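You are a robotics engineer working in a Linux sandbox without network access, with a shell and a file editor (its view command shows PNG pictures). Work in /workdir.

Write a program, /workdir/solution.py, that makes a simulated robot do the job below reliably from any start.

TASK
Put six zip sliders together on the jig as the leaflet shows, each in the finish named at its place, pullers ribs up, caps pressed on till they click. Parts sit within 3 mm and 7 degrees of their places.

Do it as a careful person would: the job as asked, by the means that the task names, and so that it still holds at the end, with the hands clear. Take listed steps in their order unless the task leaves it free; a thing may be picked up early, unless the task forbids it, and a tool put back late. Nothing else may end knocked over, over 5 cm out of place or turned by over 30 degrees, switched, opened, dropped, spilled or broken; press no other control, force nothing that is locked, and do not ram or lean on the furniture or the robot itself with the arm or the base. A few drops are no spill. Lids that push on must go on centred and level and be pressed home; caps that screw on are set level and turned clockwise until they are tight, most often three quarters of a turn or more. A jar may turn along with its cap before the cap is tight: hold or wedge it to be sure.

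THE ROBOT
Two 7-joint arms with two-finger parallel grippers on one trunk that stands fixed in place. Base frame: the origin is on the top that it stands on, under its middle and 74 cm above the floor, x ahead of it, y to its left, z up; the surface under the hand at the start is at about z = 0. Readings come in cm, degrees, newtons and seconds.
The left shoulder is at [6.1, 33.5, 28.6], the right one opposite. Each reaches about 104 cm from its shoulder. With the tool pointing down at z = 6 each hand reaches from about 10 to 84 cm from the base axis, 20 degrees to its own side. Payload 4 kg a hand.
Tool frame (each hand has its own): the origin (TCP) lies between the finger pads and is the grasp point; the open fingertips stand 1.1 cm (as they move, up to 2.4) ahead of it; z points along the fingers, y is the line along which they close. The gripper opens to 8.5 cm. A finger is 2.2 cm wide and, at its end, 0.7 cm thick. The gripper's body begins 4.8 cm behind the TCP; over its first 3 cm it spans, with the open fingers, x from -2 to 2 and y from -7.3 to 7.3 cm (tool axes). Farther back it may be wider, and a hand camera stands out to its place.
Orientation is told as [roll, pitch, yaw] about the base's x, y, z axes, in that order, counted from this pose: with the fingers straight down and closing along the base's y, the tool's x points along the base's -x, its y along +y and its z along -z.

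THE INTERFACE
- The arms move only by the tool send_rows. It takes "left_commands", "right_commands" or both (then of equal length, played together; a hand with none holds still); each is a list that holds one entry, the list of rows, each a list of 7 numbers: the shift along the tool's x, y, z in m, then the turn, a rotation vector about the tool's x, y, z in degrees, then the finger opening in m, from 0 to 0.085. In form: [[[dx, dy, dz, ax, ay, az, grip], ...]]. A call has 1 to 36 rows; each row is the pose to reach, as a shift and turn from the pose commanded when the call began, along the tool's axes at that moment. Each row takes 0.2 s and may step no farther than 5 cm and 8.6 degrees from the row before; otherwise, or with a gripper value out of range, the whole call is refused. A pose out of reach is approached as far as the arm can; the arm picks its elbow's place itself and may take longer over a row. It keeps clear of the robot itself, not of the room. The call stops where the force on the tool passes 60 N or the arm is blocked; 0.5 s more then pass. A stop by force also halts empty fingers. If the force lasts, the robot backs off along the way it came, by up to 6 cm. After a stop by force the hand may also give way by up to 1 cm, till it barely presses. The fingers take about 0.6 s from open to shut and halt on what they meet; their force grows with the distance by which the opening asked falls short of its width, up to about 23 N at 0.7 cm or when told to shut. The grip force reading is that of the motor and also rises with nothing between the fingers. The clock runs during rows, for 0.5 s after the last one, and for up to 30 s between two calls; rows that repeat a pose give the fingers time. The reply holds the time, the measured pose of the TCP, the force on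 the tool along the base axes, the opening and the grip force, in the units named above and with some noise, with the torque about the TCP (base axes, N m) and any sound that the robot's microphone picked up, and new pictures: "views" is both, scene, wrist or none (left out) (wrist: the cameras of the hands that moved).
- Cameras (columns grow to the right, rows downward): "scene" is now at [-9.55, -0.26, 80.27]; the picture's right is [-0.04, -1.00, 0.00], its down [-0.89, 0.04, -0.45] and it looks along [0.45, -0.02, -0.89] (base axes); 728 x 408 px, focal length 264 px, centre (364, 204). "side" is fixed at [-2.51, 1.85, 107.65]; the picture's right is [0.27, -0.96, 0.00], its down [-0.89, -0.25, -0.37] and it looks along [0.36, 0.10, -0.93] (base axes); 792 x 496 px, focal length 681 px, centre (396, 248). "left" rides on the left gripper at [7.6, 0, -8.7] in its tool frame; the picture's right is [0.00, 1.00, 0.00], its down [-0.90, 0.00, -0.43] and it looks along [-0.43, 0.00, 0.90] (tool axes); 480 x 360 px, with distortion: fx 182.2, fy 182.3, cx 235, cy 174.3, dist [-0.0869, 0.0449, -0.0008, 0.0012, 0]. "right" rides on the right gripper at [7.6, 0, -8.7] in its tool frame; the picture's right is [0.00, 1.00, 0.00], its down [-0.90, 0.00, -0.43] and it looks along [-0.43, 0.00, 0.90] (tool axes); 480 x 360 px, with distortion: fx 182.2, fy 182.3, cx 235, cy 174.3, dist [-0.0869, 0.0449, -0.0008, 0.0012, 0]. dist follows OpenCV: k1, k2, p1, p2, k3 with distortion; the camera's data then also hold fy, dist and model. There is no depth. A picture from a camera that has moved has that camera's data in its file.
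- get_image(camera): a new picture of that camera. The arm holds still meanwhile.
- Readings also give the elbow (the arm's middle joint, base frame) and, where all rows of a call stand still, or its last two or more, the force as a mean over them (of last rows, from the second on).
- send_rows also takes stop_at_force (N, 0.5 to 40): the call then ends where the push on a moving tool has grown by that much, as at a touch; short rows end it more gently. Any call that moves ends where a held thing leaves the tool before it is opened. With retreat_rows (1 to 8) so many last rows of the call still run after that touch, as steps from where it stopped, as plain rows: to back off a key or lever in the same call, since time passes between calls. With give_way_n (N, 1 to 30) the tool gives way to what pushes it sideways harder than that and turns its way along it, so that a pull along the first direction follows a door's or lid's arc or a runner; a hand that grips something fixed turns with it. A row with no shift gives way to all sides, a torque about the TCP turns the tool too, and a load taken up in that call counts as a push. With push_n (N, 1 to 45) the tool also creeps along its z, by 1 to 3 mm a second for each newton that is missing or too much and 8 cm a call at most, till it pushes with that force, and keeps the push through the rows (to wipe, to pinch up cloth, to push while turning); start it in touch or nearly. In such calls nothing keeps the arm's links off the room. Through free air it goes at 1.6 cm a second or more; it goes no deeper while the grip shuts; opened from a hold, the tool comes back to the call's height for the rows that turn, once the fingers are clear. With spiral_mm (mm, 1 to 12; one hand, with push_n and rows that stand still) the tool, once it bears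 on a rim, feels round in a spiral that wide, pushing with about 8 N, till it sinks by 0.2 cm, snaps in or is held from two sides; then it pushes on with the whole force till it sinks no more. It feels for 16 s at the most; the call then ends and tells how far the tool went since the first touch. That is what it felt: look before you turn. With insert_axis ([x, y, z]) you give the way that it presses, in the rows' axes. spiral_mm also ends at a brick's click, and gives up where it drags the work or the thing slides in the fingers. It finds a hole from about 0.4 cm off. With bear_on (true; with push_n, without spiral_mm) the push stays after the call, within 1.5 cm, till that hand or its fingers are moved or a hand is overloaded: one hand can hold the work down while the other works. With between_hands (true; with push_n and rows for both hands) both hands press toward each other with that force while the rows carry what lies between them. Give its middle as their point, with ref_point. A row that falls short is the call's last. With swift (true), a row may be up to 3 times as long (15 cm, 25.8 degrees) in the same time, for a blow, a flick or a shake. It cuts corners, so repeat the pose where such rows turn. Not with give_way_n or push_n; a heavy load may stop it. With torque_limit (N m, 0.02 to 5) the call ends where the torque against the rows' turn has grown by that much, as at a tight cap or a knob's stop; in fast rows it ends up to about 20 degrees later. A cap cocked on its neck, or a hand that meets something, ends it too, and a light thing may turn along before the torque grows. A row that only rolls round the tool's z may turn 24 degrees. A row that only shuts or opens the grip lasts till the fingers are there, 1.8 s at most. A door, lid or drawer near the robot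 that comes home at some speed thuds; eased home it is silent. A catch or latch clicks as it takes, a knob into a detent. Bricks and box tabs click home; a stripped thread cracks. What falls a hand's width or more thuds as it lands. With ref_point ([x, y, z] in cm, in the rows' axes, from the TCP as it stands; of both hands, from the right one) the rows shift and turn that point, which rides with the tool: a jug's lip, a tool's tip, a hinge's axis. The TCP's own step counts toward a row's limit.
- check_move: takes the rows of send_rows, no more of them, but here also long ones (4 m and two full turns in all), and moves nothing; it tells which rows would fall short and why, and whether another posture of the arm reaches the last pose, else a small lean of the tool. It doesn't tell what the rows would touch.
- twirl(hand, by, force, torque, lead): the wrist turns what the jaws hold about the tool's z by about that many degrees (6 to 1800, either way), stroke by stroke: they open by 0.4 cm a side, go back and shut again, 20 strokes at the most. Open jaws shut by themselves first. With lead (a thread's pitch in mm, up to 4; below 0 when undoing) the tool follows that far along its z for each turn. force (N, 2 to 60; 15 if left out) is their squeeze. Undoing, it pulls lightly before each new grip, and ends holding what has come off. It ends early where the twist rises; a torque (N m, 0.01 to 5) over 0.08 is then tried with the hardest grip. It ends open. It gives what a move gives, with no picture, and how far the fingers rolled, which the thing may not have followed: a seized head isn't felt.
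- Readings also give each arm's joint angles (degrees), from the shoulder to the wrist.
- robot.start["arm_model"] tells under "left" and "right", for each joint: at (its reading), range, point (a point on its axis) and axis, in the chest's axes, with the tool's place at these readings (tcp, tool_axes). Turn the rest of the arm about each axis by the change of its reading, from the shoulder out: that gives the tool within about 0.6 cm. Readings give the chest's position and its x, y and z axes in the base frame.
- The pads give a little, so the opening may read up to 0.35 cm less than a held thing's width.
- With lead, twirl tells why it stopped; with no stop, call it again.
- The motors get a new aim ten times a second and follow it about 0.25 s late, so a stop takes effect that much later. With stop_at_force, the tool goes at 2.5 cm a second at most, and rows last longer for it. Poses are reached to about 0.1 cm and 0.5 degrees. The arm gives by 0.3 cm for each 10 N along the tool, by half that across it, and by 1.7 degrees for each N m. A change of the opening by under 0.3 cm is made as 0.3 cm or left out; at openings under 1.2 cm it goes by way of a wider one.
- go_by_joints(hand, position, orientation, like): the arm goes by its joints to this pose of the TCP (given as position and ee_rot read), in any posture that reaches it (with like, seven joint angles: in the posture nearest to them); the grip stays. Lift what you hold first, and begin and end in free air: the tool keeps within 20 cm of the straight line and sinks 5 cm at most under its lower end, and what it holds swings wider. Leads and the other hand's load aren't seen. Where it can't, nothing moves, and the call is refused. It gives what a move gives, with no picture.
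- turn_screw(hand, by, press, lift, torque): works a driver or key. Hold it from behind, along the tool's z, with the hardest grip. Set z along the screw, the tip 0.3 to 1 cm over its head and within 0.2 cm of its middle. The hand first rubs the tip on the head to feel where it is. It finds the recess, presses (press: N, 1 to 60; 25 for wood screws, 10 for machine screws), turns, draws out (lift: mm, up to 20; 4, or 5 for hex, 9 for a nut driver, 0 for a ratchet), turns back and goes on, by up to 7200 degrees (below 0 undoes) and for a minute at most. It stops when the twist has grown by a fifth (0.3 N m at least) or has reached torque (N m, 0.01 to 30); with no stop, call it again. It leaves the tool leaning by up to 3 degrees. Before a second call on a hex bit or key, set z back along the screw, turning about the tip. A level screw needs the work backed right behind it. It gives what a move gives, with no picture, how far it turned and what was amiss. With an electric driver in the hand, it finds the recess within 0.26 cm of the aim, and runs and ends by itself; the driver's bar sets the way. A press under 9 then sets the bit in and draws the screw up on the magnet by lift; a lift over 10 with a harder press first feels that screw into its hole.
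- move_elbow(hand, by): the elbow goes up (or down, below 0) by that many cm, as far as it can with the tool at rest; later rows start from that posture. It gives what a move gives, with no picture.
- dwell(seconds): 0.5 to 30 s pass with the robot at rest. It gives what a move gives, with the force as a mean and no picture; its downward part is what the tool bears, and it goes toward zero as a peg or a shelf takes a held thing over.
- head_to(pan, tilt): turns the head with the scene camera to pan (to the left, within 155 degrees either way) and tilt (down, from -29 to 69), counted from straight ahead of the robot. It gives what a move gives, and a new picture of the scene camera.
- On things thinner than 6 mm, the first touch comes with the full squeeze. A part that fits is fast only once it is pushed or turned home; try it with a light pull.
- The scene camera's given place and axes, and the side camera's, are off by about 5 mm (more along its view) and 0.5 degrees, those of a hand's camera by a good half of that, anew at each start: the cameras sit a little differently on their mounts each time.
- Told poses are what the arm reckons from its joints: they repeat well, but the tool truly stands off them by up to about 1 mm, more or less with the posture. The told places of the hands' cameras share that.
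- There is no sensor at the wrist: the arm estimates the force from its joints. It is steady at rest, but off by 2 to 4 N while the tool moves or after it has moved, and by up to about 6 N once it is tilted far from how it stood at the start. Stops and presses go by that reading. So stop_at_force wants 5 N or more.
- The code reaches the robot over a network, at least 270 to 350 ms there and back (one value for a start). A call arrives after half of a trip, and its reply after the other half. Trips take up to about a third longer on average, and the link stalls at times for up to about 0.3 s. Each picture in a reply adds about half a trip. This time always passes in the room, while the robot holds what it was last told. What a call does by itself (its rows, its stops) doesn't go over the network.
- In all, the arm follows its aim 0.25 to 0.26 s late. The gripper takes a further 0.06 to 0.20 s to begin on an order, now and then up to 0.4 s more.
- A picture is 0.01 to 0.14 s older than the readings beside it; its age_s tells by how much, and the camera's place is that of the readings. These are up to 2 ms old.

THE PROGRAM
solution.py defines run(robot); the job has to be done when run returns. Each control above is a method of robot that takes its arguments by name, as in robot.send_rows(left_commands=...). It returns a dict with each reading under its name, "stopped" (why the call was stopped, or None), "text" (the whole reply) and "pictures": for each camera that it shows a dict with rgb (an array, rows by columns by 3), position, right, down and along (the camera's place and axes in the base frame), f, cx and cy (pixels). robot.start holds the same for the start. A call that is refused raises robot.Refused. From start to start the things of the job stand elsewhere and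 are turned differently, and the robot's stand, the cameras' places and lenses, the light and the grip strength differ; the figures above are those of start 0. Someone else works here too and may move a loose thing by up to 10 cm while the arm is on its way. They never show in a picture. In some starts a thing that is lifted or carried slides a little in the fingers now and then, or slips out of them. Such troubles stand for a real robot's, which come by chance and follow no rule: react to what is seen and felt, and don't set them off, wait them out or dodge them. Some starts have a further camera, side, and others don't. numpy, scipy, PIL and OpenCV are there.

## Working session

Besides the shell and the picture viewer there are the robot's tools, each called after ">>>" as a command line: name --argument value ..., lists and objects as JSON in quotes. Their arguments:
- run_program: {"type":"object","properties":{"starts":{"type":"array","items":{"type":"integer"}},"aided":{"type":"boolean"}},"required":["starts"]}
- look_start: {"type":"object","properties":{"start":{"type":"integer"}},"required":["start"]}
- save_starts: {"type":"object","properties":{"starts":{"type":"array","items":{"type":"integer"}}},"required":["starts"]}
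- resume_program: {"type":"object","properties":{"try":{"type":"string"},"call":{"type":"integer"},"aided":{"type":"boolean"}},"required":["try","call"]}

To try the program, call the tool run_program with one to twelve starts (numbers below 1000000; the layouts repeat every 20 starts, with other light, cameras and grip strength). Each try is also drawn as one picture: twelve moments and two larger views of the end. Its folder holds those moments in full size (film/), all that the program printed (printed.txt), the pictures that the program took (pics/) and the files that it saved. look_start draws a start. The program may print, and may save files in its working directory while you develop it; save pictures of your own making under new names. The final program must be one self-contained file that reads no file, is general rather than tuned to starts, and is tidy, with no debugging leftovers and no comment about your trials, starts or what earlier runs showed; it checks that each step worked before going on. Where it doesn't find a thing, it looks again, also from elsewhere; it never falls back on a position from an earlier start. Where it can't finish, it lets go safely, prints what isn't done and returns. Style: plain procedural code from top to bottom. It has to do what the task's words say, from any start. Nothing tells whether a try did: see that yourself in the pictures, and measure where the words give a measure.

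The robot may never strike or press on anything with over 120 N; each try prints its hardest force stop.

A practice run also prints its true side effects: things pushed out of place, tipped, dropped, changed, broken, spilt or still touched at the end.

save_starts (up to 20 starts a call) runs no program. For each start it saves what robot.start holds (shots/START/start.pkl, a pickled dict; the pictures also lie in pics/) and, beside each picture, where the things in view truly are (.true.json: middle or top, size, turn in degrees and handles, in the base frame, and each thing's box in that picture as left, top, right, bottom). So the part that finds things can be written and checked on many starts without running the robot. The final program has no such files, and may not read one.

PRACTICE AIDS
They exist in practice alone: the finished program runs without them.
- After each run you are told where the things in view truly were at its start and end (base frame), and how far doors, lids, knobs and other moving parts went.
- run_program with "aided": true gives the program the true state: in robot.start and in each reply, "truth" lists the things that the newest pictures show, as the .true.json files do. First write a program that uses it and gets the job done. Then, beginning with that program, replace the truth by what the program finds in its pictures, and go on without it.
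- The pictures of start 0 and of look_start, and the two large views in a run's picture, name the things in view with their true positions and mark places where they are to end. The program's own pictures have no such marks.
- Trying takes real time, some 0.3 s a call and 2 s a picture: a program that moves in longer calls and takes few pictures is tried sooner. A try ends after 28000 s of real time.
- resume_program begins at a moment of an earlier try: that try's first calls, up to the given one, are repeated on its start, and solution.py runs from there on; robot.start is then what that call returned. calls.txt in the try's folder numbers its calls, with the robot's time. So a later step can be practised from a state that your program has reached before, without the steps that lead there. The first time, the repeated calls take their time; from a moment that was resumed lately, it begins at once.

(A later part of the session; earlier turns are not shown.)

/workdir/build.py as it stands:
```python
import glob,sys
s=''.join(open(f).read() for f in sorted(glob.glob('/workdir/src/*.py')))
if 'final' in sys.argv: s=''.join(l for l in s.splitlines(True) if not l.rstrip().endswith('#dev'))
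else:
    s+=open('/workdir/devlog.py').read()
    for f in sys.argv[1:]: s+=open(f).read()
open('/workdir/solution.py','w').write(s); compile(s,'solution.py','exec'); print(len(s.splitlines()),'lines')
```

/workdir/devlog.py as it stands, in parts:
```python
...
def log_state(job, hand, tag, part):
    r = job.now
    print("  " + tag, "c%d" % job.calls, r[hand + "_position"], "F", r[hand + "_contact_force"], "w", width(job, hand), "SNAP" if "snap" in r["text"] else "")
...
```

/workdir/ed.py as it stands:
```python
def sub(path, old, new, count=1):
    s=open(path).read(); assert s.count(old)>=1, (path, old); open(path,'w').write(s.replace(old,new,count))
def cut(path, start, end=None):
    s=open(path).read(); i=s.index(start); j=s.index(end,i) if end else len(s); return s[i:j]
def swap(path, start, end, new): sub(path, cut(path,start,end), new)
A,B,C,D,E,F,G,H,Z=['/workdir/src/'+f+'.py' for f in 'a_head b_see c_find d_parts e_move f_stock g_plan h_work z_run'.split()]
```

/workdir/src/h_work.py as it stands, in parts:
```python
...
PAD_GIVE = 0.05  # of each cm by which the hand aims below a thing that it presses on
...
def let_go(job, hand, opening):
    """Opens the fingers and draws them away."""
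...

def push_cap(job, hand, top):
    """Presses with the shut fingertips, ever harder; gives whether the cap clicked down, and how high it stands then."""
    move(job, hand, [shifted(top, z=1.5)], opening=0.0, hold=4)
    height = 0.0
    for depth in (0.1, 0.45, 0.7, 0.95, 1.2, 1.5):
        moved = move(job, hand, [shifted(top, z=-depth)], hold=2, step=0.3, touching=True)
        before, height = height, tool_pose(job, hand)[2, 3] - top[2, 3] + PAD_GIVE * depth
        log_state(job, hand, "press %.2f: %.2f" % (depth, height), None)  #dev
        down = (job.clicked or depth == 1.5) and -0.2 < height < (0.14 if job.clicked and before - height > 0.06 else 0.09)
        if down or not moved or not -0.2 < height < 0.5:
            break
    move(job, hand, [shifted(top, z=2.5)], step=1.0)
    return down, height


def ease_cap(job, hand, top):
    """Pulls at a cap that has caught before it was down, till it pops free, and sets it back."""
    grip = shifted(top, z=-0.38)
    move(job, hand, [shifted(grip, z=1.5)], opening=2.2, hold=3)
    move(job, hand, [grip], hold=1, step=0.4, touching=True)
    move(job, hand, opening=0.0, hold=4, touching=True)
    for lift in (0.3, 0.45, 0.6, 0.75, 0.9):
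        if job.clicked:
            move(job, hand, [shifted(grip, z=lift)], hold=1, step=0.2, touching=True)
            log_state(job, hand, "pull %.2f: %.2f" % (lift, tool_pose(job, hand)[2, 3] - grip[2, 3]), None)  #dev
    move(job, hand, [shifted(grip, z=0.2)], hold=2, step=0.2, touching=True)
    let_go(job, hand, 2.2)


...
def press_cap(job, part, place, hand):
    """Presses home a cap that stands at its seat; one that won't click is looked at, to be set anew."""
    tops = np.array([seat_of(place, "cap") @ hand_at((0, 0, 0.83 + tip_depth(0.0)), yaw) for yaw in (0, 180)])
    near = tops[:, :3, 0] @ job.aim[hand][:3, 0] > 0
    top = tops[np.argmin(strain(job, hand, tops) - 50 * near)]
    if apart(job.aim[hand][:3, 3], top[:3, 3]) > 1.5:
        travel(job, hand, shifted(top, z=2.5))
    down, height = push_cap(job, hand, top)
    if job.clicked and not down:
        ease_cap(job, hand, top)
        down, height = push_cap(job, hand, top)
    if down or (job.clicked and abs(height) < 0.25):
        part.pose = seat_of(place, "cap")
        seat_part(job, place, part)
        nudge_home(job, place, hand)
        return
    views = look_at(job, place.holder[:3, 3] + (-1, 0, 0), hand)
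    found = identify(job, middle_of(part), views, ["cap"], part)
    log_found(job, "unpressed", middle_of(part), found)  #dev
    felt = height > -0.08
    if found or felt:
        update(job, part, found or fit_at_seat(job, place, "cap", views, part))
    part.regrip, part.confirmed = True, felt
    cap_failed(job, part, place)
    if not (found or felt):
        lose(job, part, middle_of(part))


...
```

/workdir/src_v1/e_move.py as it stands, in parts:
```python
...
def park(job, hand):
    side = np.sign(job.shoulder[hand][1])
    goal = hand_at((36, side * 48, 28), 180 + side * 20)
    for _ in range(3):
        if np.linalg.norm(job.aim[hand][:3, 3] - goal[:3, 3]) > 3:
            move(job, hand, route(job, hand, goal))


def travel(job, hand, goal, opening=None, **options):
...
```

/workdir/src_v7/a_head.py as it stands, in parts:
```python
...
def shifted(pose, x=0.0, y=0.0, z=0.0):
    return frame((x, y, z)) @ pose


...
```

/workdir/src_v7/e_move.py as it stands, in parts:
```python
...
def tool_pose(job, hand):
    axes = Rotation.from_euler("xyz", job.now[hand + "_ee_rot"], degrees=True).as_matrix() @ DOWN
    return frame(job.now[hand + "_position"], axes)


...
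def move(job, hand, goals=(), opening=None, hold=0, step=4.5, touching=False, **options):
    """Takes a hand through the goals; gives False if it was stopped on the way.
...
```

```bash
cd /workdir; cp -r src src_v8; cat > e15.py <<'E'
from ed import *
swap(H,'def push_cap','def ease_cap','''def push_cap(job, hand, top):
    """Presses with the shut fingertips, ever harder; gives whether the cap clicked down, and how high it stands then."""
    move(job, hand, [shifted(top, z=1.5)], opening=0.0, hold=4)
    caught_early, heights = job.clicked, []
    for depth in (0.1, 0.45, 0.7, 0.95, 1.2, 1.5):
        moved = move(job, hand, [shifted(top, z=-depth)], hold=2, step=0.3, touching=True)
        height = tool_pose(job, hand)[2, 3] - top[2, 3] + PAD_GIVE * depth
        heights.append(height)
        log_state(job, hand, "press %.2f: %.2f" % (depth, height), None)  #dev
        sank = job.clicked and not caught_early and heights[0] - height > 0.035
        down = (job.clicked or depth == 1.5) and -0.2 < height < (0.2 if sank else 0.09)
        if down or not moved or not -0.2 < height < 0.5:
            break
    move(job, hand, [shifted(top, z=2.5)], step=1.0)
    return down, height


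''')
sub(H,'''    move(job, hand, [shifted(grip, z=0.2)], hold=2, step=0.2, touching=True)
    let_go(job, hand, 2.2)
''','''    move(job, hand, [shifted(grip, z=0.1)], hold=2, step=0.2, touching=True)
    log_state(job, hand, "set back %.2f" % (tool_pose(job, hand)[2, 3] - grip[2, 3]), None)  #dev
    move(job, hand, [shifted(tool_pose(job, hand), z=0.15)], hold=1, touching=True)
    let_go(job, hand, 2.2)
''')
sub(H,'''    if job.clicked and not down:
        ease_cap(job, hand, top)
        down, height = push_cap(job, hand, top)
''','''    for _ in range(3):
        if job.clicked and not down:
            ease_cap(job, hand, top)
            down, height = push_cap(job, hand, top)
''')
E
python e15.py; python build.py; grep -vE "^  (check|shut|holder|seat|lined|slid|laid|centred|press|nudged|!! call [0-9]+ \['heard: snap)" runs/036_start219/dev.txt | cut -c1-190 | head -150
```

```text
1896 lines
14.0 {'gold': 0.83, 'silver': 0.34, 'black': 0.29}
8.399999999999999 {'gold': 0.35, 'silver': 0.52, 'black': 0.78}
2.8 {'gold': 0.47, 'silver': 0.81, 'black': 0.49}
-2.8 {'gold': 0.35, 'silver': 0.5, 'black': 0.82}
-8.399999999999999 {'gold': 0.45, 'silver': 0.84, 'black': 0.48}
-14.0 {'gold': 0.85, 'silver': 0.36, 'black': 0.28}
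  examine p16 [33.6, 33.5] black body [34.08, 32.67, 0.79] y-26 t0 flat s6.8 tr2.2 [0.79, 0.73, 0.87] [0.2, -1.1] 
  examine p19 [28.2, 31.5] gold body [27.29, 32.21, 0.79] y143 t0 flat s8.2 tr2.3 [0.78, 0.71, 0.51] [1.3, -0.4] 
  examine p22 [25.0, 27.1] silver body [23.22, 27.32, 1.22] y0 t35 LEAN s4.0 tr1.1 [0.4, 0.38, 0.67] [0.0, 0.1] 
  examine p25 [42.6, 24.3] black body [42.95, 23.66, 1.64] y-51 t0 flat s9.0 tr2.7 [0.62, 0.77, 0.67] [0.2, -1.1] 
  examine p28 [34.6, 18.7] gold body [35.41, 18.15, 1.71] y149 t0 flat s8.1 tr2.3 [0.73, 0.41, 0.68] [1.7, -0.5] 
  examine p31 [47.8, 17.5] silver body [46.79, 16.47, 1.66] y-119 t0 flat s8.6 tr2.4 [0.79, 0.78, 0.71] [0.1, 0.2] 
  examine p34 [42.8, 6.1] silver puller [44.5, 6.66, 1.92] y2 t0 flat s12.9 tr3.1 [0.83, 0.69, 0.74] [0.1, 0.3, 'ribs', 1.2] 
  examine p37 [42.8, 1.5] gold puller [44.5, 1.2, 1.92] y-3 t0 flat s6.1 tr1.5 [0.49, 0.47, 0.64] [1.6, -0.2, 'ribs', 2.8] 
  examine p40 [43.3, -4.5] black puller [44.53, -3.77, 1.92] y1 t0 flat s8.7 tr2.3 [0.64, 0.6, 0.62] [0.2, -0.9, 'ribs', 2.1] 
  examine p43 [42.9, -9.3] gold puller [44.54, -9.1, 1.59] y0 t1 LEAN s5.0 tr1.2 [0.46, 0.48, 0.51] [1.7, -0.3, 'ribs', 1.9] 
  examine p46 [42.7, -14.7] silver puller [44.5, -14.08, 1.91] y3 t0 flat s12.9 tr3.1 [0.82, 0.7, 0.78] [0.2, 0.4, 'ribs', 1.6] 
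  examine p49 [46.7, -20.5] black puller [44.57, -19.53, 1.92] y-2 t0 flat s7.5 tr2.1 [0.63, 0.62, 0.53] [0.2, -0.9, 'ribs', 3.7] 
  examine p52 [30.3, -26.7] silver cap [30.67, -27.39, 1.3] y105 t0 flat s2.4 tr1.3 [0.51, 0.53, 0.4] [0.0, 0.2] 
  examine p55 [42.5, -29.1] gold cap [42.0, -29.09, 1.3] y-175 t0 flat s1.9 tr1.1 [0.56, 0.52, 0.59] [1.3, -0.3] 
  examine p58 [34.3, -29.3] black cap [34.58, -29.07, 1.29] y11 t0 flat s2.2 tr1.4 [0.52, 0.53, 0.64] [0.0, -1.0] 
  examine p61 [41.3, -37.7] gold cap [41.32, -37.21, 1.29] y97 t0 flat s2.0 tr1.1 [0.59, 0.65, 0.6] [1.4, -0.4] 
  examine p64 [35.7, -40.1] None
  examine p67 [23.9, -45.4] black cap [22.87, -44.98, 0.4] y136 t0 flat s1.7 tr1.1 [0.59, 0.59, 0.68] [0.0, -1.0] 
  examine p70 [35.4, 32.3] None
  examine p73 [49.3, -39.3] None
  examine p76 [36.1, -16.7] None
  examine p79 [37.0, 10.3] None
  examine p82 [49.4, 26.3] None
  examine p85 [35.7, -40.1] None
jig [32.75, -6.46, 1.9] leaflet [0.2, -2.8, -0.0] ['g', 'b', 's', 'b', 's', 'g'] t 380.8 missing {('cap', 'silver')} 17
PLAN t380 c113 0 gold body [35.41, 18.15, 1.71] y149 t0 right w1.7 o3.3 cost 8.1 lean 0 stop [27.16, 7.55, 2.74] y-0 t0
  put down c121 [28.7, 7.51, 4.53] F [0.3, -0.9, 0.0] w 1.72 
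  again p89 [27.2, 7.5] gold body [27.3, 7.46, 2.69] y0 t0 flat s6.9 tr1.9 [0.71, 0.65, 0.65] [1.4, -0.4] 
PLAN t416 c126 0 gold body [27.3, 7.46, 2.69] y0 t0 right w1.7 o3.3 cost 0.4 lean 0 FIT
PLAN t445 c138 0 gold puller [44.5, 1.2, 1.92] y-3 t0 left w1.7 o3.3 cost 7.8 lean 10 FIT
PLAN t498 c160 0 gold cap [42.0, -29.09, 1.3] y-175 t0 right w0.9 o2.5 cost 1.8 lean 0 FIT
  set (0, 0) 0.47 c176 [30.81, 7.55, 6.06] F [0.5, -0.6, 8.9] w 0.92 
PLAN t564 c187 1 black body [42.95, 23.66, 1.64] y-51 t0 left w1.7 o3.3 cost 6.5 lean 0 stop [27.16, 1.95, 2.74] y-0 t0
  put down c196 [28.67, 1.94, 4.54] F [0.8, -1.1, -0.5] w 1.72 
  again p108 [27.2, 1.9] black body [27.25, 1.97, 2.68] y0 t0 flat s8.0 tr2.6 [0.75, 0.61, 0.63] [0.2, -1.0] 
PLAN t602 c201 1 black body [27.25, 1.97, 2.68] y0 t0 left w1.7 o3.3 cost 0.3 lean 0 FIT
PLAN t629 c213 2 silver body [46.79, 16.47, 1.66] y-119 t0 left w1.7 o3.3 cost 7.3 lean 0 stop [27.15, -3.65, 2.74] y-0 t0
  put down c221 [28.74, -3.63, 4.48] F [-0.3, -0.6, -1.1] w 1.76 
  again p116 [27.3, -3.6] silver body [27.24, -3.61, 2.68] y0 t0 flat s8.2 tr2.3 [0.76, 0.59, 0.57] [0.1, 0.3] 
PLAN t665 c226 2 silver body [27.24, -3.61, 2.68] y0 t0 left w1.7 o3.3 cost 0.4 lean 0 FIT
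PLAN t694 c238 3 black body [34.08, 32.67, 0.79] y-26 t0 left w1.7 o3.3 cost 6.5 lean 0 stop [27.14, -9.25, 2.74] y-0 t0
  put down c246 [28.69, -9.18, 4.52] F [0.4, -1.3, -1.5] w 1.76 
  again p124 [27.2, -9.2] black body [27.16, -9.16, 2.67] y-0 t0 flat s7.2 tr2.4 [0.68, 0.56, 0.61] [0.2, -1.0] 
PLAN t727 c251 3 black body [27.16, -9.16, 2.67] y-0 t0 left w1.7 o3.3 cost 0.4 lean 0 FIT
PLAN t755 c263 4 silver body [23.22, 27.32, 1.22] y0 t35 right w3.4 o5.0 cost 14.8 lean 10 stop [27.14, -14.85, 3.02] y-0 t24
  !! call 273 right [27.1, -14.98, 5.11] aim [27.1, -15.0, 5.1] stopped in row 4 (right hand): the force on the tool changed by as muc []
  put down c273 [27.1, -14.98, 5.11] F [-0.4, -0.6, 1.6] w 3.4 
  again p132 [27.1, -14.9] silver body [27.15, -15.05, 2.68] y-3 t0 flat s5.4 tr1.5 [0.65, 0.5, 0.64] [0.0, 0.4] 
PLAN t797 c278 4 silver body [27.15, -15.05, 2.68] y-3 t0 right w1.7 o3.3 cost 0.1 lean 0 FIT
PLAN t827 c290 5 gold body [27.29, 32.21, 0.79] y143 t0 left w3.4 o5.0 cost 13.4 lean 20 stop [27.13, -20.45, 3.07] y-0 t20
  put down c299 [27.16, -20.25, 4.92] F [-0.3, -0.1, -1.1] w 3.4 
  again p140 [27.2, -20.4] gold body [27.22, -20.52, 2.69] y1 t0 flat s8.4 tr2.3 [0.65, 0.87, 0.7] [1.7, -0.4] 
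PLAN t864 c304 5 gold body [27.22, -20.52, 2.69] y1 t0 left w1.7 o3.3 cost 0.6 lean 0 FIT
PLAN t894 c316 1 black puller [44.53, -3.77, 1.92] y1 t0 left w1.7 o3.3 cost 6.9 lean 15 FIT
PLAN t934 c334 2 silver puller [44.5, 6.66, 1.92] y2 t0 left w1.7 o3.3 cost 7.9 lean 10 FIT
PLAN t973 c352 3 black puller [44.57, -19.53, 1.92] y-2 t0 right w1.7 o3.3 cost 7.8 lean 15 FIT
PLAN t1029 c374 4 silver puller [44.5, -14.08, 1.91] y3 t0 left w1.7 o3.3 cost 8.8 lean 15 FIT
PLAN t1086 c397 5 gold puller [44.54, -9.1, 1.59] y0 t1 left w1.7 o3.3 cost 11.0 lean 14 FIT
PLAN t1129 c415 1 black cap [34.58, -29.07, 1.29] y11 t0 right w0.9 o2.5 cost 0.2 lean 0 FIT
  set (0, 0) 0.08 c429 [30.86, 1.92, 5.66] F [0.1, -1.8, 4.4] w 0.92 
PLAN t1187 c440 2 silver cap [30.67, -27.39, 1.3] y105 t0 right w0.9 o2.5 cost 2.1 lean 0 FIT
  again p181 [30.7, -27.4] silver cap [30.69, -27.35, 1.29] y105 t0 flat s2.1 tr1.2 [0.64, 0.51, 0.45] [0.0, 0.2] 
PLAN t1210 c447 2 silver cap [30.69, -27.35, 1.29] y105 t0 right w0.9 o2.5 cost 2.1 lean 0 FIT
  set (0, 0) 0.09 c457 [30.67, -3.7, 5.67] F [-0.8, -0.5, 1.6] w 0.92 
PLAN t1252 c468 3 black cap [22.87, -44.98, 0.4] y136 t0 right w0.9 o2.5 cost 12.3 lean 10 stop [27.14, -9.25, 2.34] y180 t0
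  put down c476 [27.57, -9.25, 4.61] F [1.3, -0.4, 0.6] w 0.92 
  again p186 [27.1, -9.3] black cap [27.03, -9.33, 2.29] y0 t0 flat s1.9 tr1.2 [0.57, 0.47, 0.35] [0.0, -0.8] 
PLAN t1285 c481 3 black cap [27.03, -9.33, 2.29] y0 t0 right w0.9 o2.5 cost 0.2 lean 0 FIT
  set (0, 0) 0.42 c491 [30.79, -9.32, 6.06] F [0.0, -0.4, 9.3] w 0.92 
  elbow left [32.6, 20.4, 58.9, 137.8, -31.0, 35.5, -29.3] [19.31, 25.5, 67.79]
  !! call 506 left [31.01, 39.05, 11.06] aim [31.0, 39.0, 11.1] None ['left hand out of reach, approached as far as the arm can: row 1']
  elbow now [3.4, 14.4, 20.7, 136.9, -10.0, 30.1, -54.5] [16.71, 32.91, 69.32]
  examine p200 [35.9, -40.1] None
  examine p203 [36.3, -10.9] None
  examine p203 [33.0, -12.1] None
  examine p203 [35.8, -12.1] None
  examine p203 [35.8, -6.5] None
  examine p206 [46.8, 8.7] None
  examine p206 [43.6, 8.5] None
  examine p209 [46.7, -21.9] None
  examine p209 [43.5, -21.9] None
  examine p212 [36.5, -22.9] None
  examine p212 [33.0, -23.3] None
  examine p212 [35.8, -23.3] None
  examine p215 [21.9, -39.4] None
  examine p218 [24.5, -24.3] None
  examine p218 [24.7, -23.3] None
  examine p218 [24.7, -20.5] None
  examine p221 [24.7, -17.7] None
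  examine p221 [24.7, -14.9] None
  examine p221 [23.1, -14.0] None
  examine p224 [24.7, -12.1] None
  examine p224 [24.7, -9.3] None
  examine p224 [22.7, -10.0] None
  examine p227 [24.7, -6.5] None
  examine p227 [24.7, -3.7] None
  examine p230 [24.7, -0.9] None
  examine p230 [24.7, 1.9] None
  examine p233 [24.7, 4.7] None
  examine p233 [24.7, 7.5] None
  examine p236 [24.7, 10.3] None
  examine p236 [24.4, 11.1] None
  examine p249 [35.7, -40.1] silver cap [35.61, -40.12, 0.92] y96 t32 LEAN s1.4 tr0.8 [0.51, 0.61, 0.41] [0.0, -0.0] 
  examine p252 [30.2, -23.3] None
  examine p252 [33.0, -23.3] None
  examine p255 [30.2, -17.7] None
  examine p255 [33.0, -17.7] None
  examine p258 [30.2, -12.1] None
  examine p258 [33.0, -12.1] None
  examine p261 [30.2, -6.5] None
  examine p261 [33.0, -6.5] None
  examine p261 [33.0, -3.7] None
  examine p264 [30.3, -0.9] None
  examine p264 [33.1, -0.9] None
  examine p267 [30.3, 4.7] None
  examine p267 [33.1, 4.7] None
  examine p270 [30.3, 10.3] None
  examine p270 [33.1, 10.3] None
  examine p273 [35.8, -17.7] None
  examine p273 [36.3, -16.5] None
  examine p276 [35.9, -0.9] None
  examine p279 [35.9, 4.7] None
  examine p282 [35.9, 10.3] None
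  examine p282 [36.8, 9.9] None
  examine p285 [22.0, 26.0] None
PLAN t1720 c614 5 gold cap [41.32, -37.21, 1.29] y97 t0 right w0.9 o2.5 cost 1.1 lean 0 FIT
  set (0, 0) 0.09 c629 [30.71, -20.46, 5.7] F [0.7, -1.2, 7.1] w 0.92 
PLAN t1779 c639 4 silver cap [35.61, -40.12, 0.92] y96 t32 right w0.9 o2.5 cost 14.1 lean 30 stop [27.14, -14.85, 2.34] y180 t0
  put down c647 [26.79, -14.8, 4.69] F [-0.5, -1.4, 1.6] w 0.92 
  again p293 [27.1, -14.8] silver cap [27.07, -14.81, 2.31] y0 t0 flat s2.4 tr1.3 [0.66, 0.57, 0.47] [-0.0, 0.4] 
PLAN t1812 c652 4 silver cap [27.07, -14.81, 2.31] y0 t0 right w0.9 o2.5 cost 0.1 lean 0 FIT
  set (0, 0) 0.15 c665 [30.73, -14.9, 5.77] F [0.4, -1.0, 3.1] w 0.92 
END t 1861.3 calls 675 pictures 298 cpu 150 MB 393
```

>>> run_program --starts '[240,241,242,243,244,245,246,247,248,249,250,252]'

```text
start 240: the program ran to its end; ended at 1319 s after 523 calls; force stops 0; side effects: none; picture: runs/037_start240/film.png
truly, at the start (base frame, cm): gold slider body middle [51.5, 31.7, 1.3], turned 59.0 degrees; gold slider puller middle [44.5, 11.2, 1.9], turned -93.0 degrees; black slider body middle [31.9, 42.3, 0.8], turned 123.0 degrees; black slider puller middle [44.5, -9.6, 1.9], turned -92.0 degrees; silver slider body middle [45.3, 35.2, 1.7], turned -96.0 degrees; silver slider puller middle [44.5, 16.6, 1.9], turned -88.0 degrees; black slider body middle [44.9, 27.1, 1.7], turned -39.0 degrees; black slider puller middle [44.5, 6.1, 1.9], turned -89.0 degrees; silver slider body middle [22.2, 34.7, 1.7], turned 118.0 degrees; silver slider puller middle [44.5, -4.2, 1.9], turned -87.0 degrees; gold slider body middle [39.6, 41.1, 0.8], turned -130.0 degrees; gold slider puller middle [44.5, 0.9, 1.9],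 turned -91.0 degrees; gold slider cap middle [43.6, -21.4, 1.3], turned -47.0 degrees; black slider cap middle [25.3, -28.1, 1.3], turned -160.0 degrees; silver slider cap middle [41.8, -30.6, 0.4], turned 96.0 degrees; black slider cap middle [39.8, -22.0, 1.3], turned -3.0 degrees
truly, at the end (base frame, cm): gold slider body middle [31.1, -10.5, 2.7], turned -90.0 degrees; gold slider puller middle [33.7, 17.5, 3.2], turned -90.0 degrees; black slider body middle [31.1, 0.7, 2.7], turned -90.0 degrees; black slider puller middle [33.7, 0.7, 3.2], turned -90.0 degrees; silver slider body middle [31.1, 6.3, 2.7], turned -90.0 degrees; silver slider puller middle [33.6, 6.4, 3.2], turned -90.0 degrees; black slider body middle [31.1, 11.9, 2.7], turned -90.0 degrees; black slider puller middle [33.7, 11.9, 3.2], turned -90.0 degrees; silver slider body middle [31.1, -4.9, 2.7], turned -90.0 degrees; silver slider puller middle [33.7, -4.9, 3.2], turned -89.0 degrees; gold slider body middle [31.1, 17.5, 2.7], turned -91.0 degrees; gold slider puller middle [33.8, -10.5, 3.2], turned -89.0 degrees; gold slider cap middle [30.8, 17.5, 3.4], turned -91.0 degrees; black slider cap middle [30.8, 0.7, 3.4], turned 89.0 degrees; silver slider cap middle [30.8, -4.9, 3.4], turned 91.0 degrees; black slider cap middle [30.8, 11.9, 3.4], turned -90.0 degrees

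start 241: the program ran to its end; ended at 1547 s after 601 calls; force stops 0; side effects: none; picture: runs/037_start241/film.png
truly, at the start (base frame, cm): gold slider body middle [18.6, 29.1, 1.7], turned 82.0 degrees; gold slider puller middle [39.5, 6.2, 1.9], turned -93.0 degrees; black slider body middle [29.0, 37.6, 0.8], turned -144.0 degrees; black slider puller middle [39.5, -14.6, 1.9], turned -92.0 degrees; silver slider body middle [22.3, 22.4, 1.7], turned -179.0 degrees; silver slider puller middle [39.5, 11.6, 1.9], turned -88.0 degrees; black slider body middle [38.4, 32.2, 1.5], turned 118.0 degrees; black slider puller middle [39.5, 1.1, 1.9], turned -89.0 degrees; silver slider body middle [26.6, 22.7, 1.7], turned 177.0 degrees; silver slider puller middle [39.5, -9.2, 1.9], turned -87.0 degrees; gold slider body middle [31.8, 28.5, 1.7], turned -105.0 degrees; gold slider puller middle [39.5, -4.1, 1.9], turned -91.0 degrees; gold slider cap middle [37.0, -24.1, 1.3], turned -83.0 degrees; black slider cap middle [15.0, -34.5, 0.4], turned -23.0 degrees; silver slider cap middle [30.1, -32.0, 1.3], turned 73.0 degrees; black slider cap middle [29.5, -24.1, 1.3], turned -79.0 degrees
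truly, at the end (base frame, cm): gold slider body middle [25.9, -15.5, 2.7], turned -89.0 degrees; gold slider puller middle [27.9, 12.6, 3.2], turned -89.0 degrees; black slider body middle [25.4, 6.9, 2.7], turned -89.0 degrees; black slider puller middle [27.9, 7.0, 3.2], turned -89.0 degrees; silver slider body middle [25.6, 1.4, 2.7], turned -89.0 degrees; silver slider puller middle [28.2, 1.4, 3.2], turned -88.0 degrees; black slider body middle [25.7, -4.3, 2.7], turned -89.0 degrees; black slider puller middle [28.3, -4.2, 3.2], turned -88.0 degrees; silver slider body middle [25.8, -9.9, 2.7], turned -89.0 degrees; silver slider puller middle [28.5, -9.8, 3.2], turned -89.0 degrees; gold slider body middle [25.2, 12.6, 2.7], turned -89.0 degrees; gold slider puller middle [28.7, -15.4, 3.2], turned -88.0 degrees; gold slider cap middle [25.0, 12.6, 3.4], turned -89.0 degrees; black slider cap middle [25.4, -4.3, 3.4], turned 92.0 degrees; silver slider cap middle [25.6, -9.9, 3.4], turned 90.0 degrees; black slider cap middle [25.2, 6.9, 3.4], turned -89.0 degrees

start 242: the program ran to its end; ended at 1325 s after 551 calls; force stops 0; side effects: none; picture: runs/037_start242/film.png
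truly, at the start (base frame, cm): gold slider body middle [25.2, 18.6, 1.7], turned -144.0 degrees; gold slider puller middle [44.5, 1.2, 1.9], turned -93.0 degrees; black slider body middle [35.2, 22.2, 1.7], turned 145.0 degrees; black slider puller middle [44.5, -19.6, 1.9], turned -92.0 degrees; silver slider body middle [46.0, 25.2, 1.7], turned 35.0 degrees; silver slider puller middle [44.5, 6.6, 1.9], turned -88.0 degrees; black slider body middle [46.2, 18.1, 1.7], turned 68.0 degrees; black slider puller middle [44.5, -3.8, 1.9], turned -89.0 degrees; silver slider body middle [23.2, 27.7, 0.8], turned -100.0 degrees; silver slider puller middle [44.5, -14.1, 1.9], turned -87.0 degrees; gold slider body middle [38.3, 31.9, 0.8], turned 143.0 degrees; gold slider puller middle [44.5, -9.1, 1.9], turned -91.0 degrees; gold slider cap middle [42.0, -29.1, 1.3], turned -83.0 degrees; black slider cap middle [24.1, -39.0, 1.3], turned -153.0 degrees; silver slider cap middle [37.9, -38.4, 1.3], turned -22.0 degrees; black slider cap middle [32.4, -32.2, 1.3], turned 52.0 degrees
truly, at the end (base frame, cm): gold slider body middle [31.1, 7.5, 2.7], turned -90.0 degrees; gold slider puller middle [33.7, 7.6, 3.2], turned -90.0 degrees; black slider body middle [31.1, 1.9, 2.7], turned -90.0 degrees; black slider puller middle [33.8, -9.3, 3.2], turned -90.0 degrees; silver slider body middle [31.1, -3.7, 2.7], turned -90.0 degrees; silver slider puller middle [33.8, -14.9, 3.2], turned -90.0 degrees; black slider body middle [31.1, -9.3, 2.7], turned -90.0 degrees; black slider puller middle [33.7, 2.0, 3.2], turned -90.0 degrees; silver slider body middle [31.1, -14.8, 2.7], turned -90.0 degrees; silver slider puller middle [33.7, -3.6, 3.2], turned -90.0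 degrees; gold slider body middle [31.1, -20.5, 2.7], turned -90.0 degrees; gold slider puller middle [33.8, -20.4, 3.2], turned -90.0 degrees; gold slider cap middle [30.8, 7.5, 3.4], turned -91.0 degrees; black slider cap middle [30.8, -9.3, 3.4], turned 91.0 degrees; silver slider cap middle [30.8, -3.7, 3.4], turned -90.0 degrees; black slider cap middle [30.8, 1.9, 3.4], turned -90.0 degrees

start 243: the program ran to its end; ended at 1760 s after 642 calls; force stops 0; side effects: none; picture: runs/037_start243/film.png
truly, at the start (base frame, cm): gold slider body middle [42.3, 33.6, 1.7], turned -172.0 degrees; gold slider puller middle [44.5, 11.2, 1.9], turned -93.0 degrees; black slider body middle [26.0, 41.2, 0.8], turned -98.0 degrees; black slider puller middle [44.5, -9.6, 1.9], turned -92.0 degrees; silver slider body middle [20.4, 35.4, 1.5], turned 137.0 degrees; silver slider puller middle [44.5, 16.6, 1.9], turned -88.0 degrees; black slider body middle [19.4, 13.1, 1.3], turned 69.0 degrees; black slider puller middle [44.5, 6.1, 1.9], turned -89.0 degrees; silver slider body middle [25.8, 25.1, 1.7], turned -175.0 degrees; silver slider puller middle [44.5, -4.2, 1.9], turned -87.0 degrees; gold slider body middle [37.0, 37.9, 1.3], turned -69.0 degrees; gold slider puller middle [44.5, 0.9, 1.9], turned -91.0 degrees; gold slider cap middle [42.2, -20.0, 1.3], turned 15.0 degrees; black slider cap middle [29.2, -29.1, 1.3], turned 97.0 degrees; silver slider cap middle [32.7, -22.2, 1.3], turned -57.0 degrees; black slider cap middle [34.5, -19.1, 1.3], turned -79.0 degrees
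truly, at the end (base frame, cm): gold slider body middle [31.1, 17.5, 2.7], turned -91.0 degrees; gold slider puller middle [33.6, 17.6, 3.2], turned -90.0 degrees; black slider body middle [31.1, 0.7, 2.7], turned -90.0 degrees; black slider puller middle [33.7, 0.7, 3.2], turned -90.0 degrees; silver slider body middle [31.1, -4.9, 2.7], turned -89.0 degrees; silver slider puller middle [33.7, -4.9, 3.2], turned -89.0 degrees; black slider body middle [31.1, 11.9, 2.7], turned -90.0 degrees; black slider puller middle [33.6, 11.9, 3.2], turned -90.0 degrees; silver slider body middle [31.1, 6.3, 2.7], turned -90.0 degrees; silver slider puller middle [33.7, 6.4, 3.2], turned -90.0 degrees; gold slider body middle [31.1, -10.5, 2.7], turned -90.0 degrees; gold slider puller middle [33.7, -10.5, 3.2], turned -90.0 degrees; gold slider cap middle [30.8, 17.5, 3.4], turned -91.0 degrees; black slider cap middle [30.8, 0.7, 3.4], turned 90.0 degrees; silver slider cap middle [30.8, -4.9, 3.4], turned -89.0 degrees; black slider cap middle [30.8, 11.9, 3.4], turned -90.0 degrees

start 244: the program ran to its end; ended at 1470 s after 585 calls; force stops 0; side effects: none; picture: runs/037_start244/film.png
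truly, at the start (base frame, cm): gold slider body middle [47.6, 20.4, 1.7], turned 35.0 degrees; gold slider puller middle [44.5, 1.2, 1.9], turned -93.0 degrees; black slider body middle [25.9, 23.7, 1.7], turned -9.0 degrees; black slider puller middle [44.5, -19.6, 1.9], turned -92.0 degrees; silver slider body middle [46.7, 25.1, 1.7], turned 95.0 degrees; silver slider puller middle [44.5, 6.6, 1.9], turned -88.0 degrees; black slider body middle [41.2, 19.3, 1.7], turned 12.0 degrees; black slider puller middle [44.5, -3.8, 1.9], turned -89.0 degrees; silver slider body middle [28.9, 16.4, 1.7], turned -27.0 degrees; silver slider puller middle [44.5, -14.1, 1.9], turned -87.0 degrees; gold slider body middle [36.8, 32.6, 0.8], turned -67.0 degrees; gold slider puller middle [44.5, -9.1, 1.9], turned -91.0 degrees; gold slider cap middle [45.1, -31.8, 1.3], turned -110.0 degrees; black slider cap middle [23.7, -33.6, 1.3], turned -14.0 degrees; silver slider cap middle [38.4, -35.6, 1.3], turned -145.0 degrees; black slider cap middle [34.5, -29.1, 1.3], turned -79.0 degrees
truly, at the end (base frame, cm): gold slider body middle [31.1, -20.5, 2.7], turned -90.0 degrees; gold slider puller middle [33.7, -20.5, 3.2], turned -89.0 degrees; black slider body middle [31.1, -9.3, 2.7], turned -89.0 degrees; black slider puller middle [33.7, -9.3, 3.2], turned -89.0 degrees; silver slider body middle [31.1, -14.9, 2.7], turned -90.0 degrees; silver slider puller middle [33.7, -14.9, 3.2], turned -91.0 degrees; black slider body middle [31.1, 1.9, 2.7], turned -90.0 degrees; black slider puller middle [33.7, 1.9, 3.2], turned -91.0 degrees; silver slider body middle [31.1, -3.7, 2.7], turned -90.0 degrees; silver slider puller middle [33.6, -3.7, 3.2], turned -90.0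 degrees; gold slider body middle [31.1, 7.5, 2.7], turned -90.0 degrees; gold slider puller middle [33.8, 7.6, 3.2], turned -90.0 degrees; gold slider cap middle [30.8, -20.5, 3.4], turned 91.0 degrees; black slider cap middle [30.8, -9.3, 3.4], turned 91.0 degrees; silver slider cap middle [30.8, -3.7, 3.4], turned 90.0 degrees; black slider cap middle [30.8, 1.9, 3.4], turned -90.0 degrees

start 245: the program ran to its end; ended at 1564 s after 603 calls; force stops 0; side effects: none; picture: runs/037_start245/film.png
truly, at the start (base frame, cm): gold slider body middle [18.9, 29.2, 1.7], turned -162.0 degrees; gold slider puller middle [39.5, 16.2, 1.9], turned -93.0 degrees; black slider body middle [26.7, 47.0, 0.8], turned 1.0 degrees; black slider puller middle [39.5, -4.6, 1.9], turned -92.0 degrees; silver slider body middle [18.9, 43.1, 0.8], turned -73.0 degrees; silver slider puller middle [39.5, 21.6, 1.9], turned -88.0 degrees; black slider body middle [37.0, 31.1, 1.7], turned -92.0 degrees; black slider puller middle [39.5, 11.2, 1.9], turned -89.0 degrees; silver slider body middle [42.5, 38.3, 1.7], turned 4.0 degrees; silver slider puller middle [39.5, 0.9, 1.9], turned -87.0 degrees; gold slider body middle [34.4, 45.6, 0.8], turned 47.0 degrees; gold slider puller middle [39.5, 5.9, 1.9], turned -91.0 degrees; gold slider cap middle [32.6, -14.5, 1.3], turned 128.0 degrees; black slider cap middle [14.9, -24.9, 0.5], turned 14.0 degrees; silver slider cap middle [29.5, -20.3, 1.3], turned -93.0 degrees; black slider cap middle [26.9, -15.5, 1.3], turned 52.0 degrees
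truly, at the end (base frame, cm): gold slider body middle [26.1, 22.5, 2.7], turned -90.0 degrees; gold slider puller middle [28.7, 22.5, 3.2], turned -90.0 degrees; black slider body middle [26.0, 5.7, 2.7], turned -90.0 degrees; black slider puller middle [28.7, 5.7, 3.2], turned -90.0 degrees; silver slider body middle [26.1, 0.1, 2.7], turned -90.0 degrees; silver slider puller middle [28.7, 0.1, 3.2], turned -90.0 degrees; black slider body middle [26.0, 16.9, 2.7], turned -90.0 degrees; black slider puller middle [28.7, 16.9, 3.2], turned -90.0 degrees; silver slider body middle [26.1, 11.3, 2.7], turned -90.0 degrees; silver slider puller middle [28.7, 11.3, 3.2], turned -90.0 degrees; gold slider body middle [26.0, -5.5, 2.7], turned -91.0 degrees; gold slider puller middle [28.7, -5.5, 3.2], turned -91.0 degrees; gold slider cap middle [25.8, 22.5, 3.4], turned 91.0 degrees; black slider cap middle [25.8, 5.7, 3.4], turned 90.0 degrees; silver slider cap middle [25.8, 11.3, 3.4], turned -90.0 degrees; black slider cap middle [25.8, 16.9, 3.4], turned -90.0 degrees

start 246: the program ran to its end; ended at 1345 s after 546 calls; force stops 0; side effects: none; picture: runs/037_start246/film.png
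truly, at the start (base frame, cm): gold slider body middle [20.2, 15.3, 1.5], turned -46.0 degrees; gold slider puller middle [44.5, 1.2, 1.9], turned -93.0 degrees; black slider body middle [31.3, 32.7, 0.8], turned 162.0 degrees; black slider puller middle [44.5, -19.6, 1.9], turned -92.0 degrees; silver slider body middle [40.6, 16.9, 1.7], turned -121.0 degrees; silver slider puller middle [44.5, 6.6, 1.9], turned -88.0 degrees; black slider body middle [46.3, 17.1, 1.7], turned 63.0 degrees; black slider puller middle [44.5, -3.8, 1.9], turned -89.0 degrees; silver slider body middle [23.7, 24.4, 1.7], turned -116.0 degrees; silver slider puller middle [44.5, -14.1, 1.9], turned -87.0 degrees; gold slider body middle [31.2, 26.2, 1.7], turned 111.0 degrees; gold slider puller middle [44.5, -9.1, 1.9], turned -91.0 degrees; gold slider cap middle [42.0, -29.1, 1.3], turned -83.0 degrees; black slider cap middle [16.4, -37.0, 0.4], turned -113.0 degrees; silver slider cap middle [33.8, -40.7, 0.4], turned -114.0 degrees; black slider cap middle [33.1, -26.5, 1.3], turned -136.0 degrees
truly, at the end (base frame, cm): gold slider body middle [31.1, -20.4, 2.7], turned -90.0 degrees; gold slider puller middle [33.6, -20.4, 3.2], turned -90.0 degrees; black slider body middle [31.1, -9.2, 2.7], turned -90.0 degrees; black slider puller middle [33.7, -9.3, 3.2], turned -89.0 degrees; silver slider body middle [31.1, -3.7, 2.7], turned -89.0 degrees; silver slider puller middle [33.5, -3.6, 3.2], turned -90.0 degrees; black slider body middle [31.1, 1.9, 2.7], turned -90.0 degrees; black slider puller middle [33.5, 1.9, 3.2], turned -89.0 degrees; silver slider body middle [31.1, -14.9, 2.7], turned -90.0 degrees; silver slider puller middle [33.7, -14.9, 3.2], turned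 -89.0 degrees; gold slider body middle [31.1, 7.5, 2.7], turned -90.0 degrees; gold slider puller middle [33.7, 7.6, 3.2], turned -89.0 degrees; gold slider cap middle [30.8, 7.5, 3.4], turned -89.0 degrees; black slider cap middle [30.8, -9.2, 3.4], turned 90.0 degrees; silver slider cap middle [30.8, -14.9, 3.4], turned -90.0 degrees; black slider cap middle [30.8, 1.9, 3.4], turned 90.0 degrees

start 247: the program ran to its end; ended at 1312 s after 527 calls; force stops 0; side effects: none; picture: runs/037_start247/film.png
truly, at the start (base frame, cm): gold slider body middle [34.5, 16.1, 1.7], turned -78.0 degrees; gold slider puller middle [44.5, 1.2, 1.9], turned -93.0 degrees; black slider body middle [33.9, 23.9, 1.7], turned -29.0 degrees; black slider puller middle [44.5, -19.6, 1.9], turned -92.0 degrees; silver slider body middle [44.4, 25.8, 1.7], turned 103.0 degrees; silver slider puller middle [44.5, 6.6, 1.9], turned -88.0 degrees; black slider body middle [49.4, 17.8, 1.7], turned 156.0 degrees; black slider puller middle [44.5, -3.9, 1.9], turned -89.0 degrees; silver slider body middle [20.5, 15.1, 1.6], turned -47.0 degrees; silver slider puller middle [44.5, -14.2, 1.9], turned -87.0 degrees; gold slider body middle [25.7, 32.6, 0.8], turned 55.0 degrees; gold slider puller middle [44.5, -9.1, 1.9], turned -91.0 degrees; gold slider cap middle [45.3, -31.2, 1.3], turned -101.0 degrees; black slider cap middle [29.3, -43.7, 0.4], turned 55.0 degrees; silver slider cap middle [37.5, -35.0, 1.3], turned -179.0 degrees; black slider cap middle [35.7, -31.6, 1.3], turned 89.0 degrees
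truly, at the end (base frame, cm): gold slider body middle [31.1, 7.5, 2.7], turned -90.0 degrees; gold slider puller middle [33.7, -20.5, 3.2], turned -90.0 degrees; black slider body middle [31.1, 1.9, 2.7], turned -90.0 degrees; black slider puller middle [33.6, -9.3, 3.2], turned -90.0 degrees; silver slider body middle [31.1, -3.7, 2.7], turned -90.0 degrees; silver slider puller middle [33.6, -3.7, 3.2], turned -90.0 degrees; black slider body middle [31.1, -9.3, 2.7], turned -90.0 degrees; black slider puller middle [33.7, 1.9, 3.2], turned -90.0 degrees; silver slider body middle [31.1, -14.9, 2.7], turned -90.0 degrees; silver slider puller middle [33.6, -14.9, 3.2], turned -90.0 degrees; gold slider body middle [31.1, -20.5, 2.7], turned -90.0 degrees; gold slider puller middle [33.7, 7.5, 3.2], turned -89.0 degrees; gold slider cap middle [30.8, -20.5, 3.4], turned -90.0 degrees; black slider cap middle [30.8, -9.3, 3.4], turned -90.0 degrees; silver slider cap middle [30.8, -3.7, 3.4], turned 90.0 degrees; black slider cap middle [30.8, 1.9, 3.4], turned -90.0 degrees

start 248: the program ran to its end; ended at 5463 s after 1169 calls; force stops 0; side effects: none; picture: runs/037_start248/film.png
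truly, at the start (base frame, cm): gold slider body middle [40.1, 21.8, 1.7], turned -169.0 degrees; gold slider puller middle [39.5, 6.2, 1.9], turned -93.0 degrees; black slider body middle [29.7, 37.8, 0.8], turned -64.0 degrees; black slider puller middle [39.5, -14.6, 1.9], turned -92.0 degrees; silver slider body middle [37.0, 27.3, 1.7], turned -95.0 degrees; silver slider puller middle [39.5, 11.6, 1.9], turned -88.0 degrees; black slider body middle [16.8, 22.1, 1.7], turned -4.0 degrees; black slider puller middle [39.5, 1.2, 1.9], turned -89.0 degrees; silver slider body middle [24.0, 20.4, 1.7], turned 142.0 degrees; silver slider puller middle [39.5, -9.1, 1.9], turned -87.0 degrees; gold slider body middle [23.8, 37.6, 0.8], turned -3.0 degrees; gold slider puller middle [39.5, -4.1, 1.9], turned -91.0 degrees; gold slider cap middle [37.0, -24.1, 1.3], turned -83.0 degrees; black slider cap middle [19.2, -39.8, 0.4], turned -29.0 degrees; silver slider cap middle [32.2, -33.5, 1.3], turned -52.0 degrees; black slider cap middle [29.5, -24.1, 1.3], turned -79.0 degrees
truly, at the end (base frame, cm): gold slider body middle [25.9, 12.5, 2.7], turned -90.0 degrees; gold slider puller middle [28.6, -9.9, 3.2], turned -90.0 degrees; black slider body middle [26.0, -4.3, 2.7], turned -90.0 degrees; black slider puller middle [28.7, -4.3, 3.2], turned -90.0 degrees; silver slider body middle [26.0, 1.3, 2.7], turned -90.0 degrees; silver slider puller middle [28.7, -9.9, 3.4], turned -90.0 degrees; black slider body middle [26.0, 6.9, 2.7], turned -90.0 degrees; black slider puller middle [28.7, 6.9, 3.2], turned -90.0 degrees; silver slider body middle [26.0, -9.9, 2.7], turned -90.0 degrees; silver slider puller middle [28.7, 1.3, 3.2], turned -90.0 degrees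; gold slider body middle [26.0, -15.5, 2.7], turned -90.0 degrees; gold slider puller middle [28.6, 12.5, 3.2], turned -90.0 degrees; gold slider cap middle [25.7, 12.5, 3.4], turned 90.0 degrees; black slider cap middle [19.2, -39.8, 0.4], turned -29.0 degrees; silver slider cap middle [32.2, -33.5, 1.3], turned -52.0 degrees; black slider cap middle [29.5, -24.1, 1.3], turned -79.0 degrees
Not done: the black cap at place 2 from the left.
Not done: the silver cap at place 3 from the left.
Not done: the black cap at place 4 from the left.
Not done: the silver cap at place 5 from the left.
Not done: the gold puller at place 6 from the left.
Not done: the gold cap at place 6 from the left.

start 249: the program ran to its end; ended at 1400 s after 555 calls; force stops 0; side effects: none; picture: runs/037_start249/film.png
truly, at the start (base frame, cm): gold slider body middle [29.5, 21.1, 1.7], turned -78.0 degrees; gold slider puller middle [39.5, 6.2, 1.9], turned -93.0 degrees; black slider body middle [26.6, 37.3, 0.8], turned 172.0 degrees; black slider puller middle [39.5, -14.6, 1.9], turned -92.0 degrees; silver slider body middle [43.1, 22.2, 1.7], turned -168.0 degrees; silver slider puller middle [39.5, 11.6, 1.9], turned -88.0 degrees; black slider body middle [14.2, 18.1, 1.1], turned 88.0 degrees; black slider puller middle [39.5, 1.1, 1.9], turned -89.0 degrees; silver slider body middle [20.9, 20.3, 1.7], turned -132.0 degrees; silver slider puller middle [39.5, -9.2, 1.9], turned -87.0 degrees; gold slider body middle [30.0, 32.1, 1.5], turned -6.0 degrees; gold slider puller middle [39.5, -4.1, 1.9], turned -91.0 degrees; gold slider cap middle [37.0, -24.1, 1.3], turned -83.0 degrees; black slider cap middle [14.8, -30.6, 0.5], turned 25.0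 degrees; silver slider cap middle [30.9, -26.2, 1.3], turned 15.0 degrees; black slider cap middle [26.0, -21.2, 1.3], turned -176.0 degrees
truly, at the end (base frame, cm): gold slider body middle [26.1, 12.5, 2.7], turned -90.0 degrees; gold slider puller middle [28.7, 12.5, 3.2], turned -90.0 degrees; black slider body middle [26.1, 6.9, 2.7], turned -90.0 degrees; black slider puller middle [28.6, -4.3, 3.2], turned -90.0 degrees; silver slider body middle [26.1, -9.9, 2.7], turned -90.0 degrees; silver slider puller middle [28.7, 1.3, 3.2], turned -90.0 degrees; black slider body middle [26.1, -4.3, 2.7], turned -90.0 degrees; black slider puller middle [28.7, 6.9, 3.2], turned -90.0 degrees; silver slider body middle [26.1, 1.3, 2.7], turned -90.0 degrees; silver slider puller middle [28.7, -9.9, 3.2], turned -90.0 degrees; gold slider body middle [26.1, -15.5, 2.7], turned -90.0 degrees; gold slider puller middle [28.7, -15.5, 3.2], turned -90.0 degrees; gold slider cap middle [25.8, 12.5, 3.4], turned 90.0 degrees; black slider cap middle [25.8, -4.3, 3.4], turned 90.0 degrees; silver slider cap middle [25.8, -9.9, 3.4], turned -89.0 degrees; black slider cap middle [25.8, 6.9, 3.4], turned 90.0 degrees

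start 250: the program ran to its end; ended at 1598 s after 641 calls; force stops 0; side effects: none; picture: runs/037_start250/film.png
truly, at the start (base frame, cm): gold slider body middle [20.9, 22.9, 0.8], turned -69.0 degrees; gold slider puller middle [44.5, -3.8, 1.9], turned -93.0 degrees; black slider body middle [31.6, 17.3, 1.7], turned -136.0 degrees; black slider puller middle [44.5, -24.6, 1.9], turned -92.0 degrees; silver slider body middle [34.4, 11.3, 1.7], turned -42.0 degrees; silver slider puller middle [44.5, 1.6, 1.9], turned -88.0 degrees; black slider body middle [43.1, 19.5, 1.7], turned -151.0 degrees; black slider puller middle [44.5, -8.8, 1.9], turned -89.0 degrees; silver slider body middle [49.0, 18.4, 1.7], turned 139.0 degrees; silver slider puller middle [44.5, -19.1, 1.9], turned -87.0 degrees; gold slider body middle [30.5, 26.2, 0.8], turned -57.0 degrees; gold slider puller middle [44.5, -14.1, 1.9], turned -91.0 degrees; gold slider cap middle [42.0, -34.1, 1.3], turned -83.0 degrees; black slider cap middle [21.5, -38.0, 1.3], turned -71.0 degrees; silver slider cap middle [32.4, -38.3, 1.3], turned -175.0 degrees; black slider cap middle [34.5, -34.1, 1.3], turned -79.0 degrees
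truly, at the end (base frame, cm): gold slider body middle [31.1, -25.5, 2.7], turned -90.0 degrees; gold slider puller middle [33.7, 2.5, 3.2], turned -90.0 degrees; black slider body middle [31.1, -3.1, 2.7], turned -90.0 degrees; black slider puller middle [33.7, -14.3, 3.2], turned -90.0 degrees; silver slider body middle [31.1, -8.7, 2.7], turned -90.0 degrees; silver slider puller middle [33.7, -8.7, 3.2], turned -90.0 degrees; black slider body middle [31.1, -14.3, 2.7], turned -90.0 degrees; black slider puller middle [33.7, -3.1, 3.2], turned -90.0 degrees; silver slider body middle [31.1, -19.9, 2.7], turned -90.0 degrees; silver slider puller middle [33.7, -19.9, 3.2], turned -91.0 degrees; gold slider body middle [31.1, 2.5, 2.7], turned -91.0 degrees; gold slider puller middle [33.7, -25.5, 3.2], turned -90.0 degrees; gold slider cap middle [30.8, 2.5, 3.4], turned -91.0 degrees; black slider cap middle [30.8, -14.3, 3.4], turned -91.0 degrees; silver slider cap middle [30.8, -8.7, 3.4], turned 90.0 degrees; black slider cap middle [30.8, -3.1, 3.4], turned -92.0 degrees

start 252: the program ran to its end; ended at 1344 s after 523 calls; force stops 0; side effects: none; picture: runs/037_start252/film.png
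truly, at the start (base frame, cm): gold slider body middle [19.7, 5.1, 1.4], turned -125.0 degrees; gold slider puller middle [44.5, 11.2, 1.9], turned -93.0 degrees; black slider body middle [29.3, 41.9, 0.8], turned 116.0 degrees; black slider puller middle [44.5, -9.6, 1.9], turned -92.0 degrees; silver slider body middle [46.3, 30.1, 1.7], turned 10.0 degrees; silver slider puller middle [44.5, 16.6, 1.9], turned -88.0 degrees; black slider body middle [27.4, 26.0, 1.7], turned 117.0 degrees; black slider puller middle [44.5, 6.1, 1.9], turned -89.0 degrees; silver slider body middle [19.7, 12.3, 0.8], turned -171.0 degrees; silver slider puller middle [44.5, -4.2, 1.9], turned -87.0 degrees; gold slider body middle [35.0, 42.4, 0.8], turned 115.0 degrees; gold slider puller middle [44.5, 0.9, 1.9], turned -91.0 degrees; gold slider cap middle [40.8, -20.7, 1.3], turned -156.0 degrees; black slider cap middle [30.0, -26.8, 1.3], turned -153.0 degrees; silver slider cap middle [34.7, -30.6, 0.4], turned -6.0 degrees; black slider cap middle [35.9, -21.5, 1.3], turned -65.0 degrees
truly, at the end (base frame, cm): gold slider body middle [31.1, 17.5, 2.7], turned -90.0 degrees; gold slider puller middle [33.5, 17.5, 3.2], turned -89.0 degrees; black slider body middle [31.1, 0.7, 2.7], turned -90.0 degrees; black slider puller middle [33.7, 0.8, 3.2], turned -90.0 degrees; silver slider body middle [31.1, 6.3, 2.7], turned -90.0 degrees; silver slider puller middle [33.6, 6.3, 3.2], turned -89.0 degrees; black slider body middle [31.1, 11.9, 2.7], turned -90.0 degrees; black slider puller middle [33.7, 12.0, 3.2], turned -90.0 degrees; silver slider body middle [31.1, -4.9, 2.7], turned -90.0 degrees; silver slider puller middle [33.7, -4.8, 3.2], turned -90.0 degrees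; gold slider body middle [31.1, -10.5, 2.7], turned -90.0 degrees; gold slider puller middle [33.7, -10.4, 3.2], turned -90.0 degrees; gold slider cap middle [30.8, 17.5, 3.4], turned 90.0 degrees; black slider cap middle [30.8, 0.7, 3.4], turned 89.0 degrees; silver slider cap middle [30.8, -4.9, 3.4], turned -90.0 degrees; black slider cap middle [30.8, 11.9, 3.4], turned -90.0 degrees
```

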